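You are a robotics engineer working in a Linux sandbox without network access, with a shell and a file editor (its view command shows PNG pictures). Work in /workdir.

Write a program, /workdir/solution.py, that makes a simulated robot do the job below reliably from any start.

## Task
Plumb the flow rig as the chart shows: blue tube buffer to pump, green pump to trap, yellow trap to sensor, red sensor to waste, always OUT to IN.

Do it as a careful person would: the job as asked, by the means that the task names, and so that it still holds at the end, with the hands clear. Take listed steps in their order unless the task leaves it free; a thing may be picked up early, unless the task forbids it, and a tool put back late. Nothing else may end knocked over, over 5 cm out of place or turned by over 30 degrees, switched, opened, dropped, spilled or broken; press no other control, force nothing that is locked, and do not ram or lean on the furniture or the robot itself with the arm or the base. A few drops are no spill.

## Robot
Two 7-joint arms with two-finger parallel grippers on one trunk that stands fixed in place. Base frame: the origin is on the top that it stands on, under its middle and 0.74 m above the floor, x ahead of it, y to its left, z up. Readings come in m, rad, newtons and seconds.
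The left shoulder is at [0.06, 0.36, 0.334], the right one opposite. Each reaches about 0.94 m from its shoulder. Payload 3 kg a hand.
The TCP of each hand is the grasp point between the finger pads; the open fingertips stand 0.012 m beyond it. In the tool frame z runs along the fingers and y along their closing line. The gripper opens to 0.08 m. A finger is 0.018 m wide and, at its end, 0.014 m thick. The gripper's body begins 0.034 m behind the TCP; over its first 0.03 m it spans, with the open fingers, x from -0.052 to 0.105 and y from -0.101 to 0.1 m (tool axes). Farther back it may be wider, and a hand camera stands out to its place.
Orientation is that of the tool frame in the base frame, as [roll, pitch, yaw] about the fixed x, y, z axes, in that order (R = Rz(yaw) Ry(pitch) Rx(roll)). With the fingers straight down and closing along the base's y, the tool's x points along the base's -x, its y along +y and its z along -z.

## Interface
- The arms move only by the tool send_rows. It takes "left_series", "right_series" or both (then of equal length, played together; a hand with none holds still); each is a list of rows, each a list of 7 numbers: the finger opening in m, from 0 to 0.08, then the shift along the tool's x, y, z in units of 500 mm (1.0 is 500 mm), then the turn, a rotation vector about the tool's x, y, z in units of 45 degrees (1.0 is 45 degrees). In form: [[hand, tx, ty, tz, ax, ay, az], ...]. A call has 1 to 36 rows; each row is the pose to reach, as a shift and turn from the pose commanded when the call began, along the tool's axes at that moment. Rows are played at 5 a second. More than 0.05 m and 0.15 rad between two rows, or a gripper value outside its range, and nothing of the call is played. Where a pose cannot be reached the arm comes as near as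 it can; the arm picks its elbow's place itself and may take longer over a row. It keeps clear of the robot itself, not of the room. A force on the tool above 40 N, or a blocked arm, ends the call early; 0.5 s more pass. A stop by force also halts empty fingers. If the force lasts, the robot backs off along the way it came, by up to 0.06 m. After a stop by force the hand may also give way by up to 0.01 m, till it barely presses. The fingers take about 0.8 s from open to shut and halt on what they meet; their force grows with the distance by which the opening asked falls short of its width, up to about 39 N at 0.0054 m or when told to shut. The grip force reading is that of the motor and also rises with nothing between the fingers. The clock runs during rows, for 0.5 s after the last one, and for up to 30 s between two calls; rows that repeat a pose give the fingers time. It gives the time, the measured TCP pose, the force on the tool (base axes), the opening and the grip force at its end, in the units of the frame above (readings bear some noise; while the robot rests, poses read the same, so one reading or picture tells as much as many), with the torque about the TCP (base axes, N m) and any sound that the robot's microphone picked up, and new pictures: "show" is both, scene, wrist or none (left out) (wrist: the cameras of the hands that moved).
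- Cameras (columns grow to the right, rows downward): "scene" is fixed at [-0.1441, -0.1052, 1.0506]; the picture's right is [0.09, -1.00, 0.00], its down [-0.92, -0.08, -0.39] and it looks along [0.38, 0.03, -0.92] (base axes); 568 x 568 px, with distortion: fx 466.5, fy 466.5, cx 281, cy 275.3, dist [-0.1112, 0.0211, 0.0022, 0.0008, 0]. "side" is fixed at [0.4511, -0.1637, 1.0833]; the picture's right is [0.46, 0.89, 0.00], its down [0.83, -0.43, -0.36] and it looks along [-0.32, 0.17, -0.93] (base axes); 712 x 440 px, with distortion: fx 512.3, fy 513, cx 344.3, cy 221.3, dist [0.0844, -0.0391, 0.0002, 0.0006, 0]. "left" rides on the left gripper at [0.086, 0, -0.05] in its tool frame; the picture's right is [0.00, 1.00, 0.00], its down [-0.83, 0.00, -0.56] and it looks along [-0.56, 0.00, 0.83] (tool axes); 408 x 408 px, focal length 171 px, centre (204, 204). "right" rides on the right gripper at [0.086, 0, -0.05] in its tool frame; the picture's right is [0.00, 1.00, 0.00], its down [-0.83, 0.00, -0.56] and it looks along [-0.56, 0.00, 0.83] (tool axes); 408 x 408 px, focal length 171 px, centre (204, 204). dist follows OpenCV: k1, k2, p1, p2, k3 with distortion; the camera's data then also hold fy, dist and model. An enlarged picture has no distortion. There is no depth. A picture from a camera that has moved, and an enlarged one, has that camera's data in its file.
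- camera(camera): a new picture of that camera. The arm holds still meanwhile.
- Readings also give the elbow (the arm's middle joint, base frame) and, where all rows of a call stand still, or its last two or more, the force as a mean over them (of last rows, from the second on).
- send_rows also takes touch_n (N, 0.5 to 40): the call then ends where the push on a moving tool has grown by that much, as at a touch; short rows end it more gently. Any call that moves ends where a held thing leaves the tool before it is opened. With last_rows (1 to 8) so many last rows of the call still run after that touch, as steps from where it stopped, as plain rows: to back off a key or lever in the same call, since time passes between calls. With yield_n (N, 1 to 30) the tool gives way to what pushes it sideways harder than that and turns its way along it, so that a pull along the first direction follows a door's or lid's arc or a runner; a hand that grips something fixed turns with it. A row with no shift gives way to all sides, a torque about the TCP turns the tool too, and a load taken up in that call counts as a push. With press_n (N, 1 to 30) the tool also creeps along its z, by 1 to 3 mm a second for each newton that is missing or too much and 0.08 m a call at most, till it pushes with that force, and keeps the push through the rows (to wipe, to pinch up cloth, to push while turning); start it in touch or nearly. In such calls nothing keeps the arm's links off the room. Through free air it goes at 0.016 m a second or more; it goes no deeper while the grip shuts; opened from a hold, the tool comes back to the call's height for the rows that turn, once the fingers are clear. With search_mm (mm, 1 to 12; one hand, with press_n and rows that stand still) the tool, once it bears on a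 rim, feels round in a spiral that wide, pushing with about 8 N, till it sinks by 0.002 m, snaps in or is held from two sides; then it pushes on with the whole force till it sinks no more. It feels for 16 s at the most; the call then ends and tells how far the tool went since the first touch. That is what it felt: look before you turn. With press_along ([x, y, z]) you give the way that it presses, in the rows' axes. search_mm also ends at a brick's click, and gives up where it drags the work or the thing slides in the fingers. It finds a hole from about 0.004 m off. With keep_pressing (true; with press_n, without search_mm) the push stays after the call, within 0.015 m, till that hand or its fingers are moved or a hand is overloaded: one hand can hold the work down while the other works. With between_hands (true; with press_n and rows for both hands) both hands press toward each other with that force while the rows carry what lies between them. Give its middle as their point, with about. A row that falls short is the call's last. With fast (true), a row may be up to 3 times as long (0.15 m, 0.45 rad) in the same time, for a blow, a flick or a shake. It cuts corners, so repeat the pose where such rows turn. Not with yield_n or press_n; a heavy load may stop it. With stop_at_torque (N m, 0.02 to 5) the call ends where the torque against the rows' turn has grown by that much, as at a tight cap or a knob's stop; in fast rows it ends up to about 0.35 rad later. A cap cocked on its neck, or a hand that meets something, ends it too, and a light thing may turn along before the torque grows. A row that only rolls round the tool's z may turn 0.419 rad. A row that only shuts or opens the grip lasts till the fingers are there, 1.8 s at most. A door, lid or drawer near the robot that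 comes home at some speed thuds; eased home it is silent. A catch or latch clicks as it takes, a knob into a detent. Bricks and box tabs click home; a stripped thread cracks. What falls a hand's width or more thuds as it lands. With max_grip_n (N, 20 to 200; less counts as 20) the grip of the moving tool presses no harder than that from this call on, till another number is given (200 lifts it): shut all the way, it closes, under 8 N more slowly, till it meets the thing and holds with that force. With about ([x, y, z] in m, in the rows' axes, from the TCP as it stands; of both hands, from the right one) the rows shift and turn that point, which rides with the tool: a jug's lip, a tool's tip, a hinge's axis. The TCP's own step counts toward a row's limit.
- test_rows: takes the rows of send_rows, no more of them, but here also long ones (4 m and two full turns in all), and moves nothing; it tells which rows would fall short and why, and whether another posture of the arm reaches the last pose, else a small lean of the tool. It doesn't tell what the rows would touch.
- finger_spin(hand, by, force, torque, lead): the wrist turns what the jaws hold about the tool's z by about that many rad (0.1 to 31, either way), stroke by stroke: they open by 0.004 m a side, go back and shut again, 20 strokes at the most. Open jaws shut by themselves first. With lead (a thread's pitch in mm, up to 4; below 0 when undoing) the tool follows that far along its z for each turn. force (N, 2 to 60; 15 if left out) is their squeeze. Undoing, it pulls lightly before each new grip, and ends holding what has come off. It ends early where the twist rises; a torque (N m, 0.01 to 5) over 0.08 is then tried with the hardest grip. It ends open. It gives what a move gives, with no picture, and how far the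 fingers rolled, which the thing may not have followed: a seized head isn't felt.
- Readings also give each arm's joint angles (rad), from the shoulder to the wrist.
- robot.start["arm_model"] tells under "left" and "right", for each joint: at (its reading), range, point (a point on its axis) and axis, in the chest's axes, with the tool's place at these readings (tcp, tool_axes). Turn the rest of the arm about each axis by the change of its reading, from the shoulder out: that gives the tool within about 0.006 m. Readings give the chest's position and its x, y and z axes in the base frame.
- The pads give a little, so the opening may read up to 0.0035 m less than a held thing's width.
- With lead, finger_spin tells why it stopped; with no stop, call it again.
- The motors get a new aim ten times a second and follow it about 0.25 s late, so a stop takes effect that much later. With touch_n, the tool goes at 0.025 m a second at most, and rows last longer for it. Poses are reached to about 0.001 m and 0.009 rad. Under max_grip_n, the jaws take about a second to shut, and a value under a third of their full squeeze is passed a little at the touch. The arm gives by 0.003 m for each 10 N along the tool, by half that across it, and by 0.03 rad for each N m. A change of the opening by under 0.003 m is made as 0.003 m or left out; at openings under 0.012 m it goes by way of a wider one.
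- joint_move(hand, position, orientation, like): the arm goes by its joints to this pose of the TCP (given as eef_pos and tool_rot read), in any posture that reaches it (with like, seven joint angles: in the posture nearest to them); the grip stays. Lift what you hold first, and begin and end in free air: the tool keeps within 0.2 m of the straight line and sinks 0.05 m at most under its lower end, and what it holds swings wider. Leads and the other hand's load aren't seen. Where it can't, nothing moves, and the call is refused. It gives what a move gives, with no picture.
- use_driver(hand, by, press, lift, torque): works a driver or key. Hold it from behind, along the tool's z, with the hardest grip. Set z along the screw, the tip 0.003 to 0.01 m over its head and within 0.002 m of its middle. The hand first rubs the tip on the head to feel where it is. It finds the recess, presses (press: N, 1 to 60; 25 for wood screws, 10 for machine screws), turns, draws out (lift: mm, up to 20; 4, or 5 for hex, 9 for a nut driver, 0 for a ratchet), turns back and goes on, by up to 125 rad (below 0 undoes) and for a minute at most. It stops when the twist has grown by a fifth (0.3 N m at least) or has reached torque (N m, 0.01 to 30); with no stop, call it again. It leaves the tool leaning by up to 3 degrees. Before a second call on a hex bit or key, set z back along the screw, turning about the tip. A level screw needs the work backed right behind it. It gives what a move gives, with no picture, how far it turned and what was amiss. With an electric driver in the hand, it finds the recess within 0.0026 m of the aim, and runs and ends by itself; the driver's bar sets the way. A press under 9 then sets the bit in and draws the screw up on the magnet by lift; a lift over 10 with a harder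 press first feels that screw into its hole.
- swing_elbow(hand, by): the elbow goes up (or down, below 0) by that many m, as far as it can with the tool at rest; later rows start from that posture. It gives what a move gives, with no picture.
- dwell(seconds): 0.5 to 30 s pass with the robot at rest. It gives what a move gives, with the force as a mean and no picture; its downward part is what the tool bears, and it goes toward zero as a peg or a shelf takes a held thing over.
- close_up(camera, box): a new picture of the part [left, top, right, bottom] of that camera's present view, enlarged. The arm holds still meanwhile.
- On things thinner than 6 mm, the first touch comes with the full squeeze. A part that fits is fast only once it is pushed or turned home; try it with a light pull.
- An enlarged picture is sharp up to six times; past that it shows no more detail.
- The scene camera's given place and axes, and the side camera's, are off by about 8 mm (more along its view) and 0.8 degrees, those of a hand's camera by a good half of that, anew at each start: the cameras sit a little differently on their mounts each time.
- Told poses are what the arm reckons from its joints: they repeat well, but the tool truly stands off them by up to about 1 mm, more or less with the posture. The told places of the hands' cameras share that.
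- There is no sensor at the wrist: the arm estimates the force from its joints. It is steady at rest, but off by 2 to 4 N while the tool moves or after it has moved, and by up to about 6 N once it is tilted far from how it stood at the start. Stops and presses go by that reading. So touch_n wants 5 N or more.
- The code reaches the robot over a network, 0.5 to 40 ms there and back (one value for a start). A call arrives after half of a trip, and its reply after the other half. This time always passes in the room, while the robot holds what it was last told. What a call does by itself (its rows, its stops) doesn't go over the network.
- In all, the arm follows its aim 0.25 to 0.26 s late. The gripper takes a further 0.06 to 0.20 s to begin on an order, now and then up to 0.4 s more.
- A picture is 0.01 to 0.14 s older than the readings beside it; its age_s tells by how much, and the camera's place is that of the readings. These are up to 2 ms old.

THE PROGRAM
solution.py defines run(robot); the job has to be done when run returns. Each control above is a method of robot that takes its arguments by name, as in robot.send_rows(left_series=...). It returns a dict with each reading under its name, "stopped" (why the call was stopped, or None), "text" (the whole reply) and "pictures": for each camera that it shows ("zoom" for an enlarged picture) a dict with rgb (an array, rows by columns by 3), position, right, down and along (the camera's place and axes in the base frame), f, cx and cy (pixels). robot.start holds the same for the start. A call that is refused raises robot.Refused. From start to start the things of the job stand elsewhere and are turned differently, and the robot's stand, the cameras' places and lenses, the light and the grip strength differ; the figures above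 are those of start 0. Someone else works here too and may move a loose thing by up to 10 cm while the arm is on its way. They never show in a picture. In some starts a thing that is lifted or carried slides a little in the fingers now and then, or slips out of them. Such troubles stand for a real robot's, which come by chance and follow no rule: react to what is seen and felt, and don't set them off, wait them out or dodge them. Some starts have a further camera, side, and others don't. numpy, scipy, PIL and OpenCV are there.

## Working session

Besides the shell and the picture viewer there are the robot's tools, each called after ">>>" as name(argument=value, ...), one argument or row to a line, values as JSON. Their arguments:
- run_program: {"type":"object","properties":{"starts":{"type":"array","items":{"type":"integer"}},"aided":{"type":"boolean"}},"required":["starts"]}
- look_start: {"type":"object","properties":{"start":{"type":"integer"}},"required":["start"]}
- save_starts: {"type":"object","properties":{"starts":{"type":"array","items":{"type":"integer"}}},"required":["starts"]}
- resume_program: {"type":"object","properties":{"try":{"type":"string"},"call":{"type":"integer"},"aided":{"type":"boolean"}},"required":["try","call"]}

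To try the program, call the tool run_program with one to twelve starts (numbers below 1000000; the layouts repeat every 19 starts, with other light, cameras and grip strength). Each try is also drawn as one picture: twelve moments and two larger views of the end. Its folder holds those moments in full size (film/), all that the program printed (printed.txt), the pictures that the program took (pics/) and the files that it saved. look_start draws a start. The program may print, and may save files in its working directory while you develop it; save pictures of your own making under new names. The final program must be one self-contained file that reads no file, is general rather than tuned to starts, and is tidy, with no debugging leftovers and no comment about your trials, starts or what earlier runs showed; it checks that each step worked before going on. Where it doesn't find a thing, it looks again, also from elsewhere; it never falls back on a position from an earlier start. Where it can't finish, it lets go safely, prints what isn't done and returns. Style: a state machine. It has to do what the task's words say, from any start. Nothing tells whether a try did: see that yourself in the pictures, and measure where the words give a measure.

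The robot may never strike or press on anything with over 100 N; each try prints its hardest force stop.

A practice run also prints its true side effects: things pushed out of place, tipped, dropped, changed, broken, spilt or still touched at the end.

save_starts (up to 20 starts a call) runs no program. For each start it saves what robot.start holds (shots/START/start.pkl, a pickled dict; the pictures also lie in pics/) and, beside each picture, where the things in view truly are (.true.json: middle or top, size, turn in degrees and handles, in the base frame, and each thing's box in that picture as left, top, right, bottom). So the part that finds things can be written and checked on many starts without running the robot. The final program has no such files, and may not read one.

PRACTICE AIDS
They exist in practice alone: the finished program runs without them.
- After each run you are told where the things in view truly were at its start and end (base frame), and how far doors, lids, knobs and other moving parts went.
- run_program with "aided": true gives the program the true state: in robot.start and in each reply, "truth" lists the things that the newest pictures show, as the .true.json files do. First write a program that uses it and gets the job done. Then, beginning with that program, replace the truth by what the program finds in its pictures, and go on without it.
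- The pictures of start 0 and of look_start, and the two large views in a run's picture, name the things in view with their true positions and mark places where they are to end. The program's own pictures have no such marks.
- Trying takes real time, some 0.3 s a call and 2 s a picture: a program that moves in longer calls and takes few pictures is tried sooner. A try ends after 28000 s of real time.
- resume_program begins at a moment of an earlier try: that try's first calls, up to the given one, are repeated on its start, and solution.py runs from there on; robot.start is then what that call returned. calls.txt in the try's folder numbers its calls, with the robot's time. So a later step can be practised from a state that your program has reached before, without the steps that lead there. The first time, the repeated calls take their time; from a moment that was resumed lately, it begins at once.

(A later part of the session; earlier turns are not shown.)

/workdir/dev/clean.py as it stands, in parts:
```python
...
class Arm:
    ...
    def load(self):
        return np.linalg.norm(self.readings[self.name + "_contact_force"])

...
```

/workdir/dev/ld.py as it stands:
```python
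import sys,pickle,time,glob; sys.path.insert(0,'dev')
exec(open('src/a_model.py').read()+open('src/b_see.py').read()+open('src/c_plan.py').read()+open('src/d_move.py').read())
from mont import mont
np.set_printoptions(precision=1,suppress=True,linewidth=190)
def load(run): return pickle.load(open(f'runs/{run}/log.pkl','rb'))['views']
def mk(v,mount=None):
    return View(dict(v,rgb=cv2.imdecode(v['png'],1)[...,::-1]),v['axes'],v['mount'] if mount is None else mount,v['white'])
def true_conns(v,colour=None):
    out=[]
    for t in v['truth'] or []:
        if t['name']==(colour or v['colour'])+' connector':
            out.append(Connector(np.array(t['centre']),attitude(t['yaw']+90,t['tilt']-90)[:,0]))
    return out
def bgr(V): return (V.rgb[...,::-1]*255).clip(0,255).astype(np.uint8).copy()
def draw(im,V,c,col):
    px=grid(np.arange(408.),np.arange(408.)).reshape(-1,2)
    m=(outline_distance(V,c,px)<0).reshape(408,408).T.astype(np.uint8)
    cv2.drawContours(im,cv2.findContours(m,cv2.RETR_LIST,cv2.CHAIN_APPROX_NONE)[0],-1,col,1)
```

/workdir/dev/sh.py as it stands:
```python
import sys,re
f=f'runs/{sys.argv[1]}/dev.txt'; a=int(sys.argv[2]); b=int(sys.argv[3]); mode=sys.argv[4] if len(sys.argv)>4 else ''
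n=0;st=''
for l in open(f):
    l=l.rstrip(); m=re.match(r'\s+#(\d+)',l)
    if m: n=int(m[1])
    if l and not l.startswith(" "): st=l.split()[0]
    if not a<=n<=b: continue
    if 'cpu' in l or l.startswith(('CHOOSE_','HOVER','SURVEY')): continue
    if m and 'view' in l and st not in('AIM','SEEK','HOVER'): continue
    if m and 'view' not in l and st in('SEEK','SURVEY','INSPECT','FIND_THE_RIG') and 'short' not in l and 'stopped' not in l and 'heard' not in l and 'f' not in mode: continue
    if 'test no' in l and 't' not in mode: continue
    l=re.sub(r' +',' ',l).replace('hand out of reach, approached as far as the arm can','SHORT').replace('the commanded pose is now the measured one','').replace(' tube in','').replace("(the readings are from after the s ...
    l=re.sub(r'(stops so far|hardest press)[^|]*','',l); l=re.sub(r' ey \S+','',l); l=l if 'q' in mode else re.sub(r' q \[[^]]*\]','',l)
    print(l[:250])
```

```bash
cd /workdir && cat > dev/lay.py <<'EOF'
import json,glob,numpy as np,cv2
COL=dict(blue=(255,0,0),green=(0,160,0),yellow=(0,190,220),red=(0,0,255))
ims=[]
for s in range(19):
    T={}
    for f in glob.glob(f'shots/{s}/pics/*.true.json'):
        j=json.load(open(f))
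        for t in (j if isinstance(j,list) else j.get('things',j)):
            T[(t['name'],tuple(np.round(t.get('centre',t.get('top',[0,0,0])),3)))]=t
    im=np.full((260,500,3),255,np.uint8); px=lambda p:(int(250-p[1]*620),int(210-p[0]*620))
    cv2.line(im,px([0.28,0.28]),px([0.28,-0.28]),(0,0,0),2); cv2.circle(im,px([0,0]),25,(0,0,0),1)
    for y in (.36,-.36): cv2.circle(im,px([0.06,y]),50,(0,0,0),1)
    row=[]
    for (n,c),t in sorted(T.items()):
        if n.endswith('connector'):
            h=np.radians(t['yaw']+90); d=np.array([np.cos(h),np.sin(h),0]); c=np.array(c)
            cv2.line(im,px(c-.013*d),px(c+.02*d),COL[n.split()[0]],6); cv2.line(im,px(c),px(c-.17*d),COL[n.split()[0]],2)
            row.append(f"{n[0]}({c[0]*1000:.0f},{c[1]*1000:.0f},{(t['yaw']+270)%360-180:.0f})")
    print(s,' '.join(row))
    cv2.putText(im,str(s),(5,22),0,0.7,(0,0,0),2); ims.append(im)
ims.append(ims[0]*0)
cv2.imwrite('v/a.png',np.vstack([np.hstack(ims[i:i+4]) for i in range(0,20,4)]))
EOF
python3 dev/lay.py
```

```text
0 b(239,-93,-4) b(248,-47,-2) g(134,-59,10) g(141,-112,8) r(247,64,15) r(253,18,15) y(249,223,6) y(254,173,6)
1 b(237,-121,-27) b(260,-76,-27) g(215,-199,2) g(217,-249,2) r(204,-1,-33) r(232,41,-33) y(142,193,30) y(170,155,33)
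2 b(209,-68,-33) b(238,-27,-34) g(162,-155,0) g(163,-205,0) r(214,67,19) r(231,14,20) y(115,145,-18) y(131,192,-18)
3 b(225,-30,23) b(244,-76,23) g(170,-92,23) g(190,-138,24) r(218,208,16) r(230,159,15) y(151,167,-9) y(164,122,-2)
4 b(170,-73,9) b(177,-122,9) g(169,-216,-2) g(170,-166,-2) r(193,59,35) r(221,18,35) y(259,204,2) y(261,154,2)
5 b(213,-109,-4) b(216,-59,-4) g(145,-123,22) g(164,-169,22) r(242,188,28) r(265,143,28) y(179,173,17) y(195,126,17)
6 b(179,-79,1) b(180,-129,1) g(228,-179,-34) g(255,-138,-34) r(187,24,-9) r(216,74,-9) y(157,195,33) y(185,154,31)
7 b(237,-9,-2) b(239,41,-2) g(197,-204,-38) g(228,-165,-38) r(149,35,-21) r(167,81,-20) y(177,128,-15) y(189,176,-15)
8 b(249,-51,-15) b(262,-2,-15) g(149,-185,-11) g(159,-136,-11) r(217,116,8) r(225,67,8) y(92,131,-14) y(104,180,-14)
9 b(195,-22,33) b(222,-64,33) g(176,-244,-10) g(185,-195,-10) r(172,40,-38) r(203,80,-38) y(124,117,-2) y(126,165,-5)
10 b(195,-99,-37) b(221,-57,-32) g(234,-251,-16) g(248,-203,-16) r(165,57,-7) r(177,71,-20) y(225,185,34) y(255,145,35)
11 b(140,-18,27) b(162,-63,27) g(229,-177,-20) g(246,-130,-20) r(174,59,-35) r(204,102,-36) y(165,233,36) y(194,194,37)
12 b(154,-46,32) b(180,-88,32) g(221,-281,-22) g(240,-234,-22) r(217,77,30) r(242,33,30) y(210,135,-5) y(215,185,-5)
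13 b(233,-63,-15) b(250,-16,-14) g(166,-203,-27) g(188,-158,-27) r(229,76,21) r(257,26,24) y(254,206,2) y(255,156,2)
14 b(151,-53,24) b(171,-99,24) g(235,-160,-5) g(239,-110,-5) r(223,161,-5) r(230,109,-1) y(175,243,18) y(182,199,20)
15 b(220,-131,-9) b(228,-82,-9) g(97,-139,21) g(114,-186,21) r(185,9,-25) r(200,53,-28) y(229,199,17) y(238,149,16)
16 b(206,10,-20) b(223,57,-20) g(230,-244,-16) g(243,-196,-16) r(244,126,-7) r(250,175,-6) y(174,243,13) y(181,200,15)
17 b(250,-30,12) b(260,-79,12) g(162,-125,23) g(181,-171,23) r(244,15,-21) r(262,62,-21) y(135,224,33) y(162,182,33)
18 b(146,-36,35) b(175,-77,35) g(179,-242,-34) g(207,-201,-34) r(222,113,30) r(247,70,30) y(117,181,10) y(125,132,10)
```

View /workdir/v/a.png

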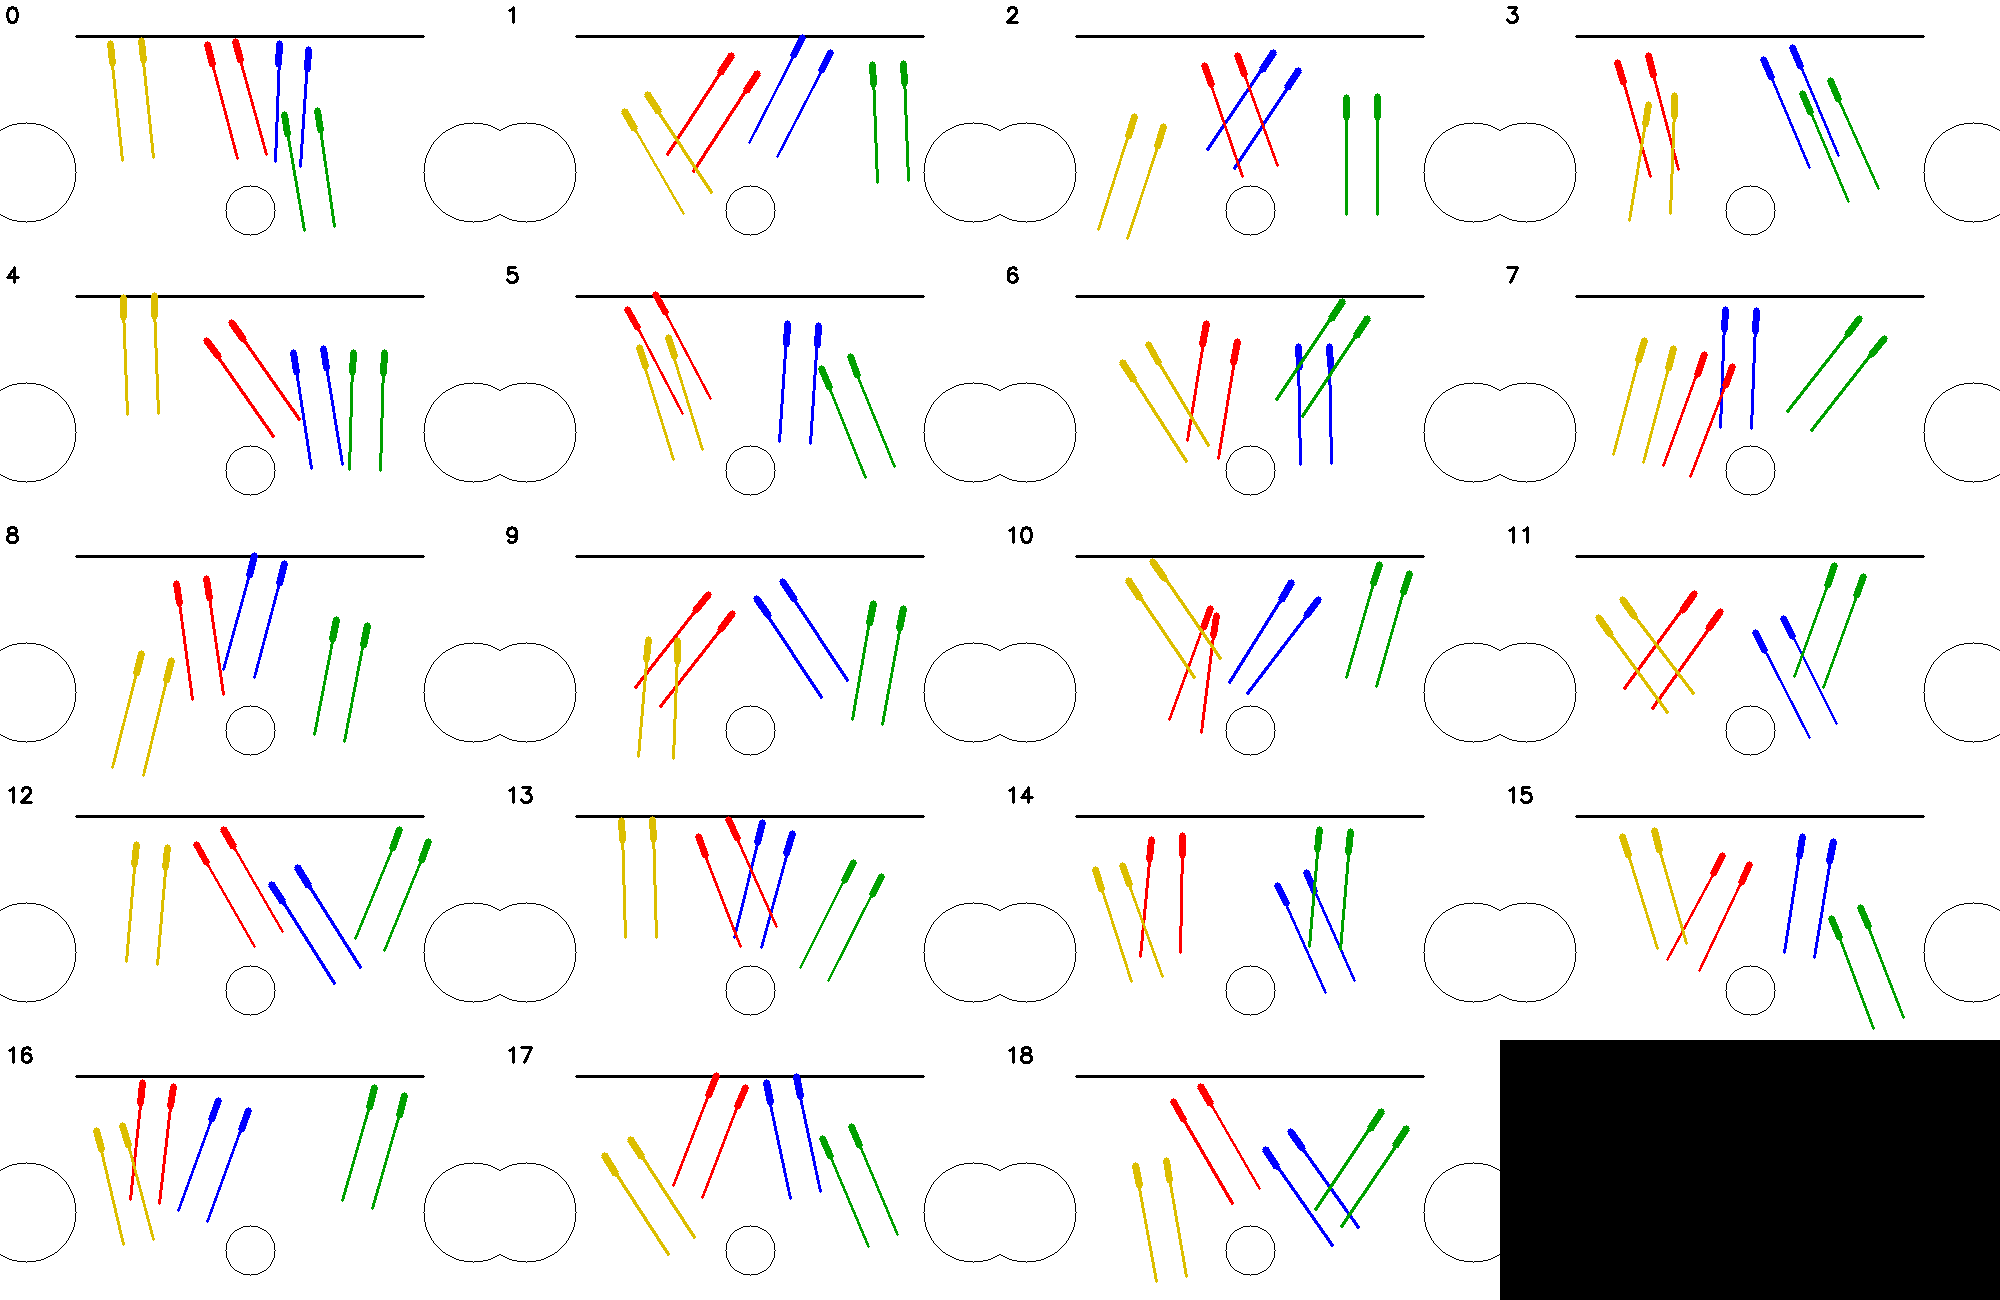

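```bash
cd /workdir && python3 dev/sh.py 028_start55 56 72 q | cut -c1-330; echo ....; python3 dev/sh.py 028_start55 578 597 q; echo ....; grep -n "force on the tool passed" runs/028_*/dev.txt runs/024_*/dev.txt runs/021_*/dev.txt | grep -v SETBACK | cut -c1-330; grep -h "blocked" runs/02[148]_*/dev.txt | grep -v SETBACK | cut -c1-360
```

```text
 #56 55.2 r p [ 0.2334 -0.0344 0.0372] [11.8 25.8 0.1] F [-0.8, 0.0, -1.6] w 0.0116 q [-0.9 -0.6 2.2 2.9 -0.2 -0.3 1.5]
CARRY blue BUFFER OUT right
 #58 58.9 r p [0.2394 0.2245 0.0542] [-0.1 28.1 0.1] F [-1.1, 1.1, -0.6] w 0.0118 q [-1.1 -0.8 2.4 2. -0. 0.4 1.5]
AIM blue BUFFER OUT right
 #59 view 15
 held (array([0.1, 0.8, 0.4]), 2) true (array([ 0.7, -0.5, 0.6]), 2)
 #61 61.4 r p [0.2477 0.2247 0.0547] [ 0. 27.6 0. ] F [-2.5, 0.3, -1.4] w 0.0118 q [-1.1 -0.8 2.4 2. -0. 0.4 1.5]
PRESS blue BUFFER OUT right
 #62 78.7 r P p [0.2589 0.224 0.0576] [-0.5 26.6 1. ] F [-11.1, -0.4, -2.6] w 0.012 q [-1.1 -0.8 2.4 2. 0.1 0.4 1.4] the right went: [0.0042, -0.0004, 0.0028]
 #63 80.5 r P p [0.2631 0.2242 0.0564] [-0.5 30.4 1.1] F [-2.0, -1.4, 0.5] w 0.012 q [-1.1 -0.8 2.4 2. 0. 0.4 1.5] heard: snap | | stopped in row 7 (right hand): the arm was blocked (arm near the robot's body); 
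 #64 81.6 r p [0.263 0.2242 0.0563] [-0.5 30.4 1.1] F [-1.8, -0.4, -0.3] w 0.023 q [-1.1 -0.8 2.4 2. 0. 0.4 1.5] 
 #65 82.3 r p [0.263 0.2242 0.0562] [-0.5 30.4 1.1] F [-1.3, -0.5, -0.3] w 0.023 q [-1.1 -0.8 2.4 2. 0. 0.4 1.5] | stopped in row 1 (right hand): the arm was blocked (arm near the robot's body); 
 SETBACK stopped in row 1 (right hand): the arm was blocked (arm near the robot's body); 
RECOVER blue BUFFER OUT right
 #66 83.2 r p [0.263 0.2242 0.0562] [-0.5 30.4 1.1] F [-1.4, -0.5, -0.2] w 0.026 q [-1.1 -0.8 2.4 2. 0. 0.4 1.5] 
 #67 83.8 r p [0.263 0.2242 0.0562] [-0.5 30.4 1.1] F [-1.3, -0.4, -0.3] w 0.026 q [-1.1 -0.8 2.4 2. 0. 0.4 1.5] | stopped in row 1 (right hand): the arm was blocked (arm near the robot's body); 
 #68 85.4 r p [0.2426 0.2243 0.0566] [-0.5 30.4 1.1] F [-1.9, -0.5, -1.3] w 0.026 q [-1.1 -0.8 2.4 2. -0. 0.4 1.6] 
SEEK blue PUMP IN right
....
 #579 691.7 r T p [0.2335 0.086 0.054 ] [ 0.2 25.8 -0. ] F [-1.5, -0.5, -0.5] w 0.0116 q [ 2. 0.5 -0.7 2.5 -0.6 0.2 1.9] 
 #580 692.9 r p [0.2334 0.087 0.0554] [-0.3 25.8 0. ] F [-1.8, 0.0, -1.1] w 0.0116 q [ 2. 0.5 -0.7 2.5 -0.6 0.2 1.9] 
AIM yellow TRAP OUT right
 #581 view 103
 held (array([-0.1, 0.4, -0.4]), 2) true (array([0.6, 0.1, 0.2]), 2)
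 #583 695.2 r p [0.2418 0.0862 0.0551] [ 0.1 25.6 -0.6] F [-2.8, 0.4, -0.4] w 0.0116 q [ 2. 0.5 -0.8 2.5 -0.4 0.2 1.8] 
PRESS yellow TRAP OUT right
 #584 712.7 r P p [0.2529 0.0846 0.0548] [-0.6 25.5 2.6] F [-6.6, 8.6, 3.7] w 0.0116 q [ 2. 0.5 -0.8 2.5 -0.5 0.1 1.8] the right went: [0.005, -0.0012, -0.0004] | 
 #585 716.6 r P p [0.2664 0.0851 0.055 ] [-0.1 23.9 2.6] F [-25.1, 9.4, -2.6] w 0.0118 q [ 2. 0.5 -0.7 2.5 -0.4 0.1 1.7] heard: snap | 
 #586 718.2 r p [0.2663 0.0852 0.0549] [-0.1 23.9 2.6] F [-1.5, 0.8, -1.1] w 0.0228 q [ 2. 0.5 -0.7 2.5 -0.4 0.1 1.7] 
 #587 719.1 r p [0.2666 0.0813 0.0591] [-0.6 24. 2.7] F [-2.9, 1.3, -1.8] w 0.0228 q [ 2. 0.5 -0.8 2.5 -0.5 0.1 1.8] | stopped in row 2 (right hand): the force on the tool passed its limit at 40 N ; 
 SETBACK stopped in row 2 (right hand): the force on the tool passed its limit at 40 N ; 
RECOVER yellow TRAP OUT right
 #588 720.0 r p [0.2666 0.0813 0.0591] [-0.6 24. 2.6] F [-2.2, 1.8, -1.5] w 0.0258 q [ 2. 0.5 -0.8 2.5 -0.5 0.1 1.8] 
 #589 721.3 r p [0.2463 0.0817 0.0791] [-0.6 24. 2.6] F [-0.6, -0.1, -1.4] w 0.0258 q [ 2.1 0.4 -0.8 2.5 -0.5 0.2 1.8] 
SEEK red SENSOR OUT right
 #595 view 104
....
runs/028_start50/dev.txt:1212:    #993 1144.0 send r  p [0.2668 0.2234 0.0707] [ 0.1 25.9  0.1] F [0.6, 0.2, -2.9] w 0.0231 q [ 1.7  0.6 -0.4  2.  -0.5  0.5  1.8] ey -0.1092 stops so far: 2, the hardest at 40 N | stopped in row 3 (right hand): the force on the tool passed its limit at 40 N (the readings are from after the stop);
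runs/028_start55/dev.txt:395:    #348 367.4 send l ['press_n'] p [0.2651 0.1383 0.0537] [-1.9  5.7  1.4] F [-2.6, -0.4, 5.6] w 0.012 q [ 2.   0.3 -0.8  2.9  1.2  0.1 -0. ] ey 0.207 stops so far: 4, the hardest at 49 N | stopped in row 16 (left hand): the force on the tool passed its limit at 49 N (the readings are from after the
runs/028_start55/dev.txt:680:    #587 719.1 send r  p [0.2666 0.0813 0.0591] [-0.6 24.   2.7] F [-2.9, 1.3, -1.8] w 0.0228 q [ 2.   0.5 -0.8  2.5 -0.5  0.1  1.8] ey -0.1479 stops so far: 5, the hardest at 49 N | stopped in row 2 (right hand): the force on the tool passed its limit at 40 N (the readings are from after the stop); 
runs/024_start34/dev.txt:431:    #381 358.9 send l ['touch_n'] p [ 0.0901 -0.1416  0.0144] [ 20.9 -15.1  -0.2] F [1.4, 0.5, 1.9] w 0.0207 q [1.3 0.5 0.2 2.3 0.6 0.2 1.3] ey 0.1349 stops so far: 1, the hardest at 40 N | stopped in row 10 (left hand): the force on the tool passed its limit at 40 N (the readings are from after the 
runs/021_start27/dev.txt:890:    #746 751.2 send r ['press_n'] p [ 0.2577 -0.0811  0.0428] [-1.2 35.9  0.7] F [0.4, 1.0, -1.4] w 0.0 q [ 2.2  0.6 -0.5  2.8  1.  -0.4  0.7] ey -0.132 the right tool went since the first touch: [0.018, 0.0039, -0.0037] | stops so far: 1, the hardest at 40 N | stopped in row 3 (right hand): the forc
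runs/021_start29/dev.txt:190:    #163 168.8 send l  p [ 0.2015 -0.0495  0.0157] [-23.5  25.9   0. ] F [-1.3, -0.6, 1.1] w 0.015 q [ 2.2  0.7 -0.7  2.7  0.1 -0.2  1.1] ey 0.127 stops so far: 1, the hardest at 40 N | stopped in row 1 (left hand): the force on the tool passed its limit at 40 N (the readings are from after the stop)
runs/021_start29/dev.txt:554:    #461 478.9 send l  p [ 0.2678 -0.0253  0.0652] [ 0.  25.9  0.2] F [-0.4, 0.6, -0.8] w 0.0226 q [ 2.2  0.5 -1.   2.7 -0.5  0.1  1.8] ey 0.1649 stops so far: 2, the hardest at 40 N | stopped in row 3 (left hand): the force on the tool passed its limit at 40 N (the readings are from after the stop);
    #247 228.0 send l  p [ 0.1879 -0.0694  0.0767] [-51.2  22.1  -0.6] F [0.4, 0.0, 0.8] w 0.0119 q [ 1.8  0.3 -0.4  2.7  0.3 -0.2  0.3] ey 0.182 stops so far: 1 | stopped in row 5 (left hand): the arm was blocked (arm near the robot's body); the commanded pose is now the measured one
    #254 237.2 send l  p [ 0.1966 -0.0455  0.0214] [ 0.4 22.2 -0.6] F [-2.5, 1.6, 6.4] w 0.023 q [ 2.2  0.6 -0.7  2.6  0.   0.   1.5] ey 0.1439 stops so far: 2 | stopped in row 2 (left hand): the arm was blocked (arm near the robot's body); the commanded pose is now the measured one
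    #891 782.5 send l  p [ 0.1909 -0.0334  0.076 ] [-18.4  20.9  -0.3] F [-0.3, -0.7, 0.2] w 0.0115 q [-0.7 -0.4  2.2  2.8  0.3 -0.   0.9] ey 0.1952 the left forearm leant on something, up to 28 N | stops so far: 1 | stopped in row 12 (left hand): the arm was blocked (arm near the robot's body); the commanded pose is now the measured one
    #4483 785.7 send l ['touch_n'] p [ 0.2312 -0.0687  0.0747] [  2.5  23.7 -16.9] F [0.4, 2.6, -2.6] w 0.0115 q [-1.1 -0.5  2.6  2.7  0.6 -0.3  1. ] ey 0.155 stops so far: 1 | stopped in row 12 (left hand): the arm was blocked (arm near the robot's body); the commanded pose is now the measured one
    #934 1067.8 send l ['press_n'] p [ 0.2577 -0.1323  0.0582] [ 0.3 36.3  0.1] F [-0.6, -0.1, 0.9] w 0.0105 q [ 2.2  0.7 -0.9  2.3 -0.3  0.2  1.8] ey 0.123 stops so far: 1 | stopped in row 6 (left hand): the arm was blocked (arm near the robot's body); the commanded pose is now the measured one
    #903 941.1 send r  p [0.0986 0.1765 0.082 ] [107.   25.7   0.3] F [-0.5, 0.2, -1.2] w 0.0339 q [ 1.   0.5  0.4  2.5 -0.2 -0.2 -0.3] ey -0.167 stops so far: 1 | stopped in row 20 (right hand): the arm was blocked (arm near the robot's body); the commanded pose is now the measured one
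    #63 80.5 send r ['press_n'] p [0.2631 0.2242 0.0564] [-0.5 30.4  1.1] F [-2.0, -1.4, 0.5] w 0.012 q [-1.1 -0.8  2.4  2.   0.   0.4  1.5] ey -0.0909 heard: snap | stops so far: 1 | stopped in row 7 (right hand): the arm was blocked (arm near the robot's body); the commanded pose is now the measured one
    #65 82.3 send r  p [0.263  0.2242 0.0562] [-0.5 30.4  1.1] F [-1.3, -0.5, -0.3] w 0.023 q [-1.1 -0.8  2.4  2.   0.   0.4  1.5] ey -0.0909 stops so far: 2 | stopped in row 1 (right hand): the arm was blocked (arm near the robot's body); the commanded pose is now the measured one
    #67 83.8 send r  p [0.263  0.2242 0.0562] [-0.5 30.4  1.1] F [-1.3, -0.4, -0.3] w 0.026 q [-1.1 -0.8  2.4  2.   0.   0.4  1.5] ey -0.0909 stops so far: 3 | stopped in row 1 (right hand): the arm was blocked (arm near the robot's body); the commanded pose is now the measured one
```

```bash
cd /workdir && python3 dev/sh.py 028_start54 126 150 qtf | cut -c1-300; cat runs/028_start55/printed.txt | tail -30 | cut -c1-300
```

```text
 #126 155.2 l p [0.2394 0.1377 0.0553] [ 0.1 24.5 -0. ] F [-2.0, -0.6, 2.1] w 0.0112 q [ 1.7 0.3 -0.2 3. 0.9 -0.4 0.6]
AIM green TRAP IN left
 #127 view 27
 held (array([ 2.3, -0.8, -2.9]), 4) true (array([ 1.1, -0.7, -3.4]), 3)
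 #129 157.4 l p [0.2456 0.1378 0.0582] [ 0.2 22.2 -0.2] F [-1.1, -1.7, 1.3] w 0.0112 q [ 1.7 0.3 -0.3 3. 0.9 -0.4 0.5]
PRESS green TRAP IN left
 #130 163.8 l P p [0.2689 0.1383 0.0592] [-0.2 13.2 0.7] F [-1.5, -0.1, 2.3] w 0.0112 q [ 1.7 0.2 -0.4 3. 0.9 -0.2 0.3] the left went: [0.0144, 0.0001, 0.001] | heard: snap | stopped in row 3 (left hand): it sank and bears again, or is held from two 
 #131 164.9 l p [0.2689 0.1383 0.0592] [-0.2 13.2 0.7] F [0.2, 0.9, 1.5] w 0.0223 q [ 1.7 0.2 -0.4 3. 0.9 -0.2 0.3]
 #132 166.5 l p [0.2635 0.1378 0.0825] [-0.2 13.2 0.7] F [-1.1, -0.2, 2.4] w 0.0223 q [ 2.5 0.3 -1.2 3. 1.1 0. 0.2]
SEEK green PUMP OUT left
 test no: row 1, 2 (row 1: joint 1 at its end (1 is at the shoulder); short by 0.01 m and 0.0 rad; another postu
 test no: row 1, 2, 3 (row 1: joint 1 at its end (1 is at the shoulder); short by 0.01 m and 0.0 rad; another po
 test no: row 1, 2 (row 1: joint 1 at its end (1 is at the shoulder); short by 0.01 m and 0.0 rad; another postu
 #136 167.5 l p [0.2635 0.1379 0.1003] [-0.1 13.2 0.6] F [0.2, 3.1, 1.4] w 0.0799 q [ 2.9 0.5 -1.5 3. 1.2 0.3 0.1] left SHORT: row 1 (row 1: joint 1 at its end (1 is at the shoulder); short by 0.01 m and 0.0 rad)
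 #137 168.4 l p [0.2644 0.1373 0.1003] [-0.1 13.1 0.1] F [-1.0, 1.1, 1.2] w 0.0799 q [ 2.8 0.5 -1.5 3. 1.3 0.2 0.1] left SHORT: row 2 (row 2: joint 1 at its end (1 is at the shoulder); short by 0.021 m and 0.07 rad)
 SETBACK the hand doesn't come up
RECOVER green PUMP OUT left
 #138 169.3 l p [0.2645 0.1371 0.1004] [-0.1 13.2 0.2] F [-0.8, 1.2, 1.6] w 0.0799 q [ 2.8 0.5 -1.5 3. 1.3 0.2 0.1]
 #139 170.1 l p [0.2645 0.1371 0.1004] [-0.1 13.2 0.2] F [-0.8, 1.2, 1.4] w 0.0799 q [ 2.8 0.5 -1.5 3. 1.3 0.2 0.1] left SHORT: row 1 (row 1: joint 1 at its end (1 is at the shoulder); short by 0.01 m and 0.0 rad)
SEEK green PUMP OUT left
 test no: row 1, 2 (row 1: joint 1 at its end (1 is at the shoulder); short by 0.01 m and 0.0 rad; another postu
 test no: row 1, 2, 3 (row 1: joint 1 at its end (1 is at the shoulder); short by 0.01 m and 0.0 rad; another po
 test no: row 1, 2 (row 1: joint 1 at its end (1 is at the shoulder); short by 0.01 m and 0.0 rad; another postu
 #143 170.9 l p [0.2645 0.1371 0.1004] [-0.1 13.2 0.2] F [-0.8, 1.1, 1.6] w 0.0799 q [ 2.8 0.5 -1.5 3. 1.3 0.2 0.1] left SHORT: row 1 (row 1: joint 1 at its end (1 is at the shoulder); short by 0.01 m and 0.0 rad)
 #144 171.8 l p [0.2644 0.1358 0.1014] [-0.1 13.2 0.2] F [-2.0, 0.3, 1.1] w 0.0799 q [ 2.9 0.5 -1.5 3. 1.3 0.3 0.1] left SHORT: row 2 (row 2: joint 1 at its end (1 is at the shoulder); short by 0.021 m and 0.07 rad)
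 SETBACK the hand doesn't come up
RECOVER green PUMP OUT left
 #145 172.7 l p [0.2644 0.1358 0.1014] [-0.1 13.2 0.2] F [-2.1, 0.4, 1.0] w 0.0799 q [ 2.9 0.5 -1.5 3. 1.3 0.3 0.1]
 #146 173.5 l p [0.2644 0.1358 0.1014] [-0.1 13.2 0.2] F [-2.2, 0.3, 1.1] w 0.0799 q [ 2.9 0.5 -1.5 3. 1.3 0.3 0.1] left SHORT: row 1 (row 1: joint 1 at its end (1 is at the shoulder); short by 0.01 m and 0.0 rad)
SEEK green PUMP OUT left
 test no: row 1, 2 (row 1: joint 1 at its end (1 is at the shoulder); short by 0.009 m and 0.0 rad; another post
 test no: row 1, 2, 3 (row 1: joint 1 at its end (1 is at the shoulder); short by 0.009 m and 0.0 rad; another p
 test no: row 1, 2 (row 1: joint 1 at its end (1 is at the shoulder); short by 0.009 m and 0.0 rad; another post
 #150 174.3 l p [0.2639 0.1351 0.1014] [-0. 13.2 -0.6] F [-2.2, 0.5, 1.8] w 0.0799 q [ 2.9 0.5 -1.5 3. 1.3 0.3 0.1] left SHORT: row 1 (row 1: joint 1 at its end (1 is at the shoulder); short by 0.009 m and 0.0 rad)
press: stopped in row 1 (right hand): the arm was blocked (arm near the robot's body); the commanded pose is now the measured one
hover: the hand doesn't get over the connector
press: stopped in row 2 (right hand): the force on the tool passed its limit at 40 N (the readings are from after the stop); the commanded pose is now the measured one
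All four tubes are plugged in.
0:svtP! 1:svtLsvtsvtLsvsvtLvtLsvtLsvtP 2:svtP 3:svtPPLsvtP 4:sv!svsvtLvtP! 5:svtLsvtP 6:svtLsvtPI 7:svtLsvtLsvtP
```

```bash
cd /workdir && python3 dev/sh.py 028_start53 66 104 t | cut -c1-200 | head -50; python3 dev/g.py 028_start53 17 48 54; python3 dev/g.py 028_start55 17 22 >/dev/null; python3 dev/g.py 028_start55 17 22 27 40
```

```text
 #70 view 16
 target [ 0.1756 -0.0076 0.0064]
 conn [ 0.1755 -0.0066 0.0074] -66 -5 0.92
 true [0.269, 0.224, 0.047] 0.0 0
 true [0.175, -0.007, 0.008] -68.0 -6
 test no: row 1, 2, 3 (row 1: joint 4, 6 at its end (1 is at the shoulder); short by 0.008 m and 0.087 rad; ano
 grip [ 0.1775 -0.0111 0.0159] [84. 30. 0.] spot 0.005 open 0.033 cost 6.05 side [0. 0.]
 test no: row 1, 2 (row 1: joint 4, 6 at its end (1 is at the shoulder); short by 0.008 m and 0.087 rad; anothe
 #84 91.8 r p [ 0.1758 -0.0314 0.0509] [83.8 30.1 -0.2] F [1.3, 0.9, 3.3] w 0.0336
 #85 view 20
 fit blue [-1.4 0.6 0.1] -1.5 0.78
TAKE blue PUMP IN right
 #86 94.4 r T p [ 0.1767 -0.0114 0.0159] [83.5 29.8 0.3] F [0.6, -2.2, 2.6] w 0.0336
 #87 95.5 r p [ 0.1767 -0.0114 0.0159] [83.5 29.8 0.3] F [0.5, -2.2, 2.3] w 0.012
 #88 97.0 r T p [ 0.1763 -0.0227 0.0363] [83.5 29.8 0.3] F [0.2, 0.4, -0.2] w 0.012
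 #89 98.1 r p [ 0.1748 -0.0236 0.0374] [83.5 29.8 0.3] F [1.3, 0.3, -0.1] w 0.012
LAY_OUT blue PUMP IN right
 #92 109.5 r T p [0.1445 0.15 0.041 ] [179.7 24.9 0.2] F [1.0, 3.0, 2.6] w 0.012
 #93 110.7 r p [0.1443 0.15 0.0419] [179.7 24.9 0.2] F [1.1, 3.4, 2.4] w 0.012
 #94 112.6 r T p [0.1446 0.1501 0.0169] [-179.9 25. 0.2] F [0.2, 2.3, 3.4] w 0.012
 #95 113.9 r p [0.1446 0.1501 0.0169] [-179.9 25. 0.2] F [0.1, 2.3, 3.6] w 0.0231
 #96 115.2 r p [0.152 0.1498 0.0368] [-179.9 25.7 0.2] F [-6.6, 1.0, -4.0] w 0.0231
SEEK blue PUMP IN right
 test no: row 2 (row 2: joint 2, 7 at its end (1 is at the shoulder); short by 0.041 m and 0.541 rad; another p
 test no: row 2, 3 (row 2: joint 7 at its end (1 is at the shoulder); short by 0.018 m and 0.471 rad; another p
 test no: row 2, 3 (row 2: joint 2, 7 at its end (1 is at the shoulder); short by 0.025 m and 0.611 rad; anothe
 #100 120.9 r p [0.2331 0.0421 0.2622] [-29.5 2.3 -6. ] F [-0.1, 0.3, -2.1] w 0.0796 right SHORT: row 25 (row 25: joint 2, 7 at its end (1 is at the shoulder); short by 0.005 m and 0.07 rad)
 #104 view 21
 target [0.1552 0.1461 0.0064]
17 blue tube in PUMP IN [ 0.175 -0.007  0.007] -66 -5 880 0.5
     -0.007 [ 0.173 -0.     0.017] yaw -56 tilt 7 cost 6.76 side [0. 0.] strain 0.32 True
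     -0.007 [ 0.173 -0.     0.017] yaw -46 tilt 7 cost 6.89 side [0. 0.] strain 0.17 True
     0.005 [ 0.177 -0.011  0.016] yaw 84 tilt 30 cost 6.05 side [0. 0.] strain 0.73 False
     -0.001 [ 0.175 -0.006  0.016] yaw 74 tilt 7 cost 6.31 side [0. 0.] strain 0.58 False
     -0.066 [0.151 0.054 0.016] yaw -67 tilt -28 cost 7.53 side [0. 0.] strain 0.48 False
     -0.054 [0.156 0.043 0.017] yaw 82 tilt -15 cost 8.52 side [0. 0.] strain 0.7 False
48 yellow tube in SENSOR IN [0.229 0.2   0.006] 16 0 449 0.5
     -0.011 [0.219 0.197 0.015] yaw 6 tilt 7 cost 7.08 side [  1.94  -17.895] strain 0.04 True
     -0.007 [0.222 0.198 0.015] yaw 6 tilt 7 cost 7.42 side [  1.94  -17.895] strain 0.0 True
     -0.016 [0.214 0.196 0.013] yaw 6 tilt 0 cost 8.36 side [  9.247 -11.068] strain 0.0 False
     -0.016 [0.214 0.196 0.015] yaw 6 tilt 7 cost 8.71 side [  1.94  -17.895] strain 0.18 False
     -0.112 [0.122 0.172 0.016] yaw -19 tilt -28 cost 6.23 side [0. 0.] strain 0.0 False
     -0.124 [0.111 0.169 0.016] yaw 2 tilt -28 cost 6.33 side [0. 0.] strain 0.28 False
48 yellow tube in SENSOR IN [0.24  0.15  0.007] 17 -4 357 0.4
     -0.011 [0.23  0.147 0.017] yaw 17 tilt 18 cost 8.71 side [-6.851 23.002] strain 0.0 True
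     -0.011 [0.23  0.147 0.015] yaw 7 tilt 13 cost 8.73 side [-2.752 23.842] strain 0.0 True
     -0.011 [0.23  0.147 0.017] yaw -3 tilt 18 cost 10.13 side [ 1.43  23.957] strain 0.0 False
     -0.011 [0.23  0.147 0.017] yaw -3 tilt 22 cost 10.13 side [ 1.43  23.957] strain 0.0 False
     -0.055 [0.188 0.135 0.013] yaw 16 tilt 0 cost 10.16 side [-5.031 17.283] strain 0.0 False
     -0.068 [0.176 0.131 0.015] yaw 20 tilt -15 cost 10.41 side [-6.012 16.966] strain 0.0 False
54 yellow tube in TRAP OUT [0.269 0.205 0.008] 54 -10 120 0.3
     -0.123 [0.191 0.114 0.037] yaw 42 tilt 13 cost 5.6 side [0. 0.] strain 0.11 False
     -0.123 [0.191 0.114 0.037] yaw 42 tilt 0 cost 5.65 side [0. 0.] strain 0.11 False
17 blue tube in PUMP IN [0.226 0.005 0.007] -54 -4 353 0.3
     -0.007 [0.222 0.01  0.017] yaw -24 tilt 18 cost 6.87 side [0. 0.] strain 0.0 True
     -0.007 [0.222 0.01  0.015] yaw -24 tilt 13 cost 6.9 side [0. 0.] strain 0.0 True
     -0.011 [0.22  0.013 0.015] yaw -24 tilt 13 cost 8.17 side [0. 0.] strain 0.0 False
     -0.011 [0.22  0.013 0.017] yaw -24 tilt 18 cost 8.29 side [0. 0.] strain 0.0 False
     -0.135 [0.14  0.107 0.016] yaw -39 tilt -28 cost 5.92 side [0. 0.] strain 0.07 False
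     -0.135 [0.14  0.107 0.015] yaw -39 tilt -15 cost 5.99 side [0. 0.] strain 0.07 False
22 blue tube in PUMP IN [0.226 0.078 0.007] -47 -5 442 0.4
     -0.007 [0.221 0.083 0.017] yaw -17 tilt 7 cost 7.72 side [ 7.65  -2.339] strain 0.0 True
     -0.007 [0.221 0.083 0.015] yaw -27 tilt 13 cost 8.38 side [  1.68  -14.324] strain 0.0 True
     0.005 [0.229 0.075 0.015] yaw -17 tilt 13 cost 9.03 side [0. 0.] strain 0.0 False
     -0.001 [0.225 0.079 0.017] yaw -17 tilt 7 cost 9.12 side [0. 0.] strain 0.0 False
     -0.04 [0.199 0.107 0.016] yaw -26 tilt 0 cost 8.86 side [0. 0.] strain 0.0 False
     -0.04 [0.199 0.107 0.016] yaw -26 tilt 13 cost 9.25 side [0. 0.] strain 0.0 False
27 blue tube in PUMP IN [0.223 0.079 0.007] -40 -3 485 0.3
     -0.007 [0.217 0.083 0.016] yaw -30 tilt 18 cost 6.57 side [0. 0.] strain 0.0 True
     -0.007 [0.217 0.083 0.015] yaw -20 tilt 13 cost 6.8 side [0. 0.] strain 0.0 True
     -0.016 [0.21  0.089 0.018] yaw -10 tilt 0 cost 7.56 side [0. 0.] strain 0.0 False
     -0.007 [0.217 0.083 0.016] yaw -20 tilt 7 cost 8.03 side [0. 0.] strain 0.0 False
     -0.053 [0.183 0.113 0.015] yaw -22 tilt -15 cost 6.84 side [-7.412  3.011] strain 0.0 False
     -0.053 [0.183 0.113 0.015] yaw -7 tilt -15 cost 9.1 side [-7.939  0.99 ] strain 0.0 False
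40 blue tube in PUMP IN [0.223 0.024 0.007] -40 -3 546 0.3
     -0.007 [0.217 0.029 0.016] yaw -30 tilt 22 cost 6.28 side [0. 0.] strain 0.0 True
     -0.007 [0.217 0.029 0.016] yaw -30 tilt 18 cost 6.36 side [0. 0.] strain 0.0 True
     -0.016 [0.211 0.035 0.015] yaw 0 tilt 0 cost 7.69 side [0. 0.] strain 0.0 False
     -0.016 [0.211 0.035 0.017] yaw -10 tilt 26 cost 7.85 side [0. 0.] strain 0.17 False
     -0.058 [0.179 0.061 0.015] yaw -37 tilt 13 cost 4.55 side [0. 0.] strain 0.04 False
     -0.042 [0.191 0.051 0.015] yaw -42 tilt 13 cost 4.64 side [0. 0.] strain 0.1 False
```

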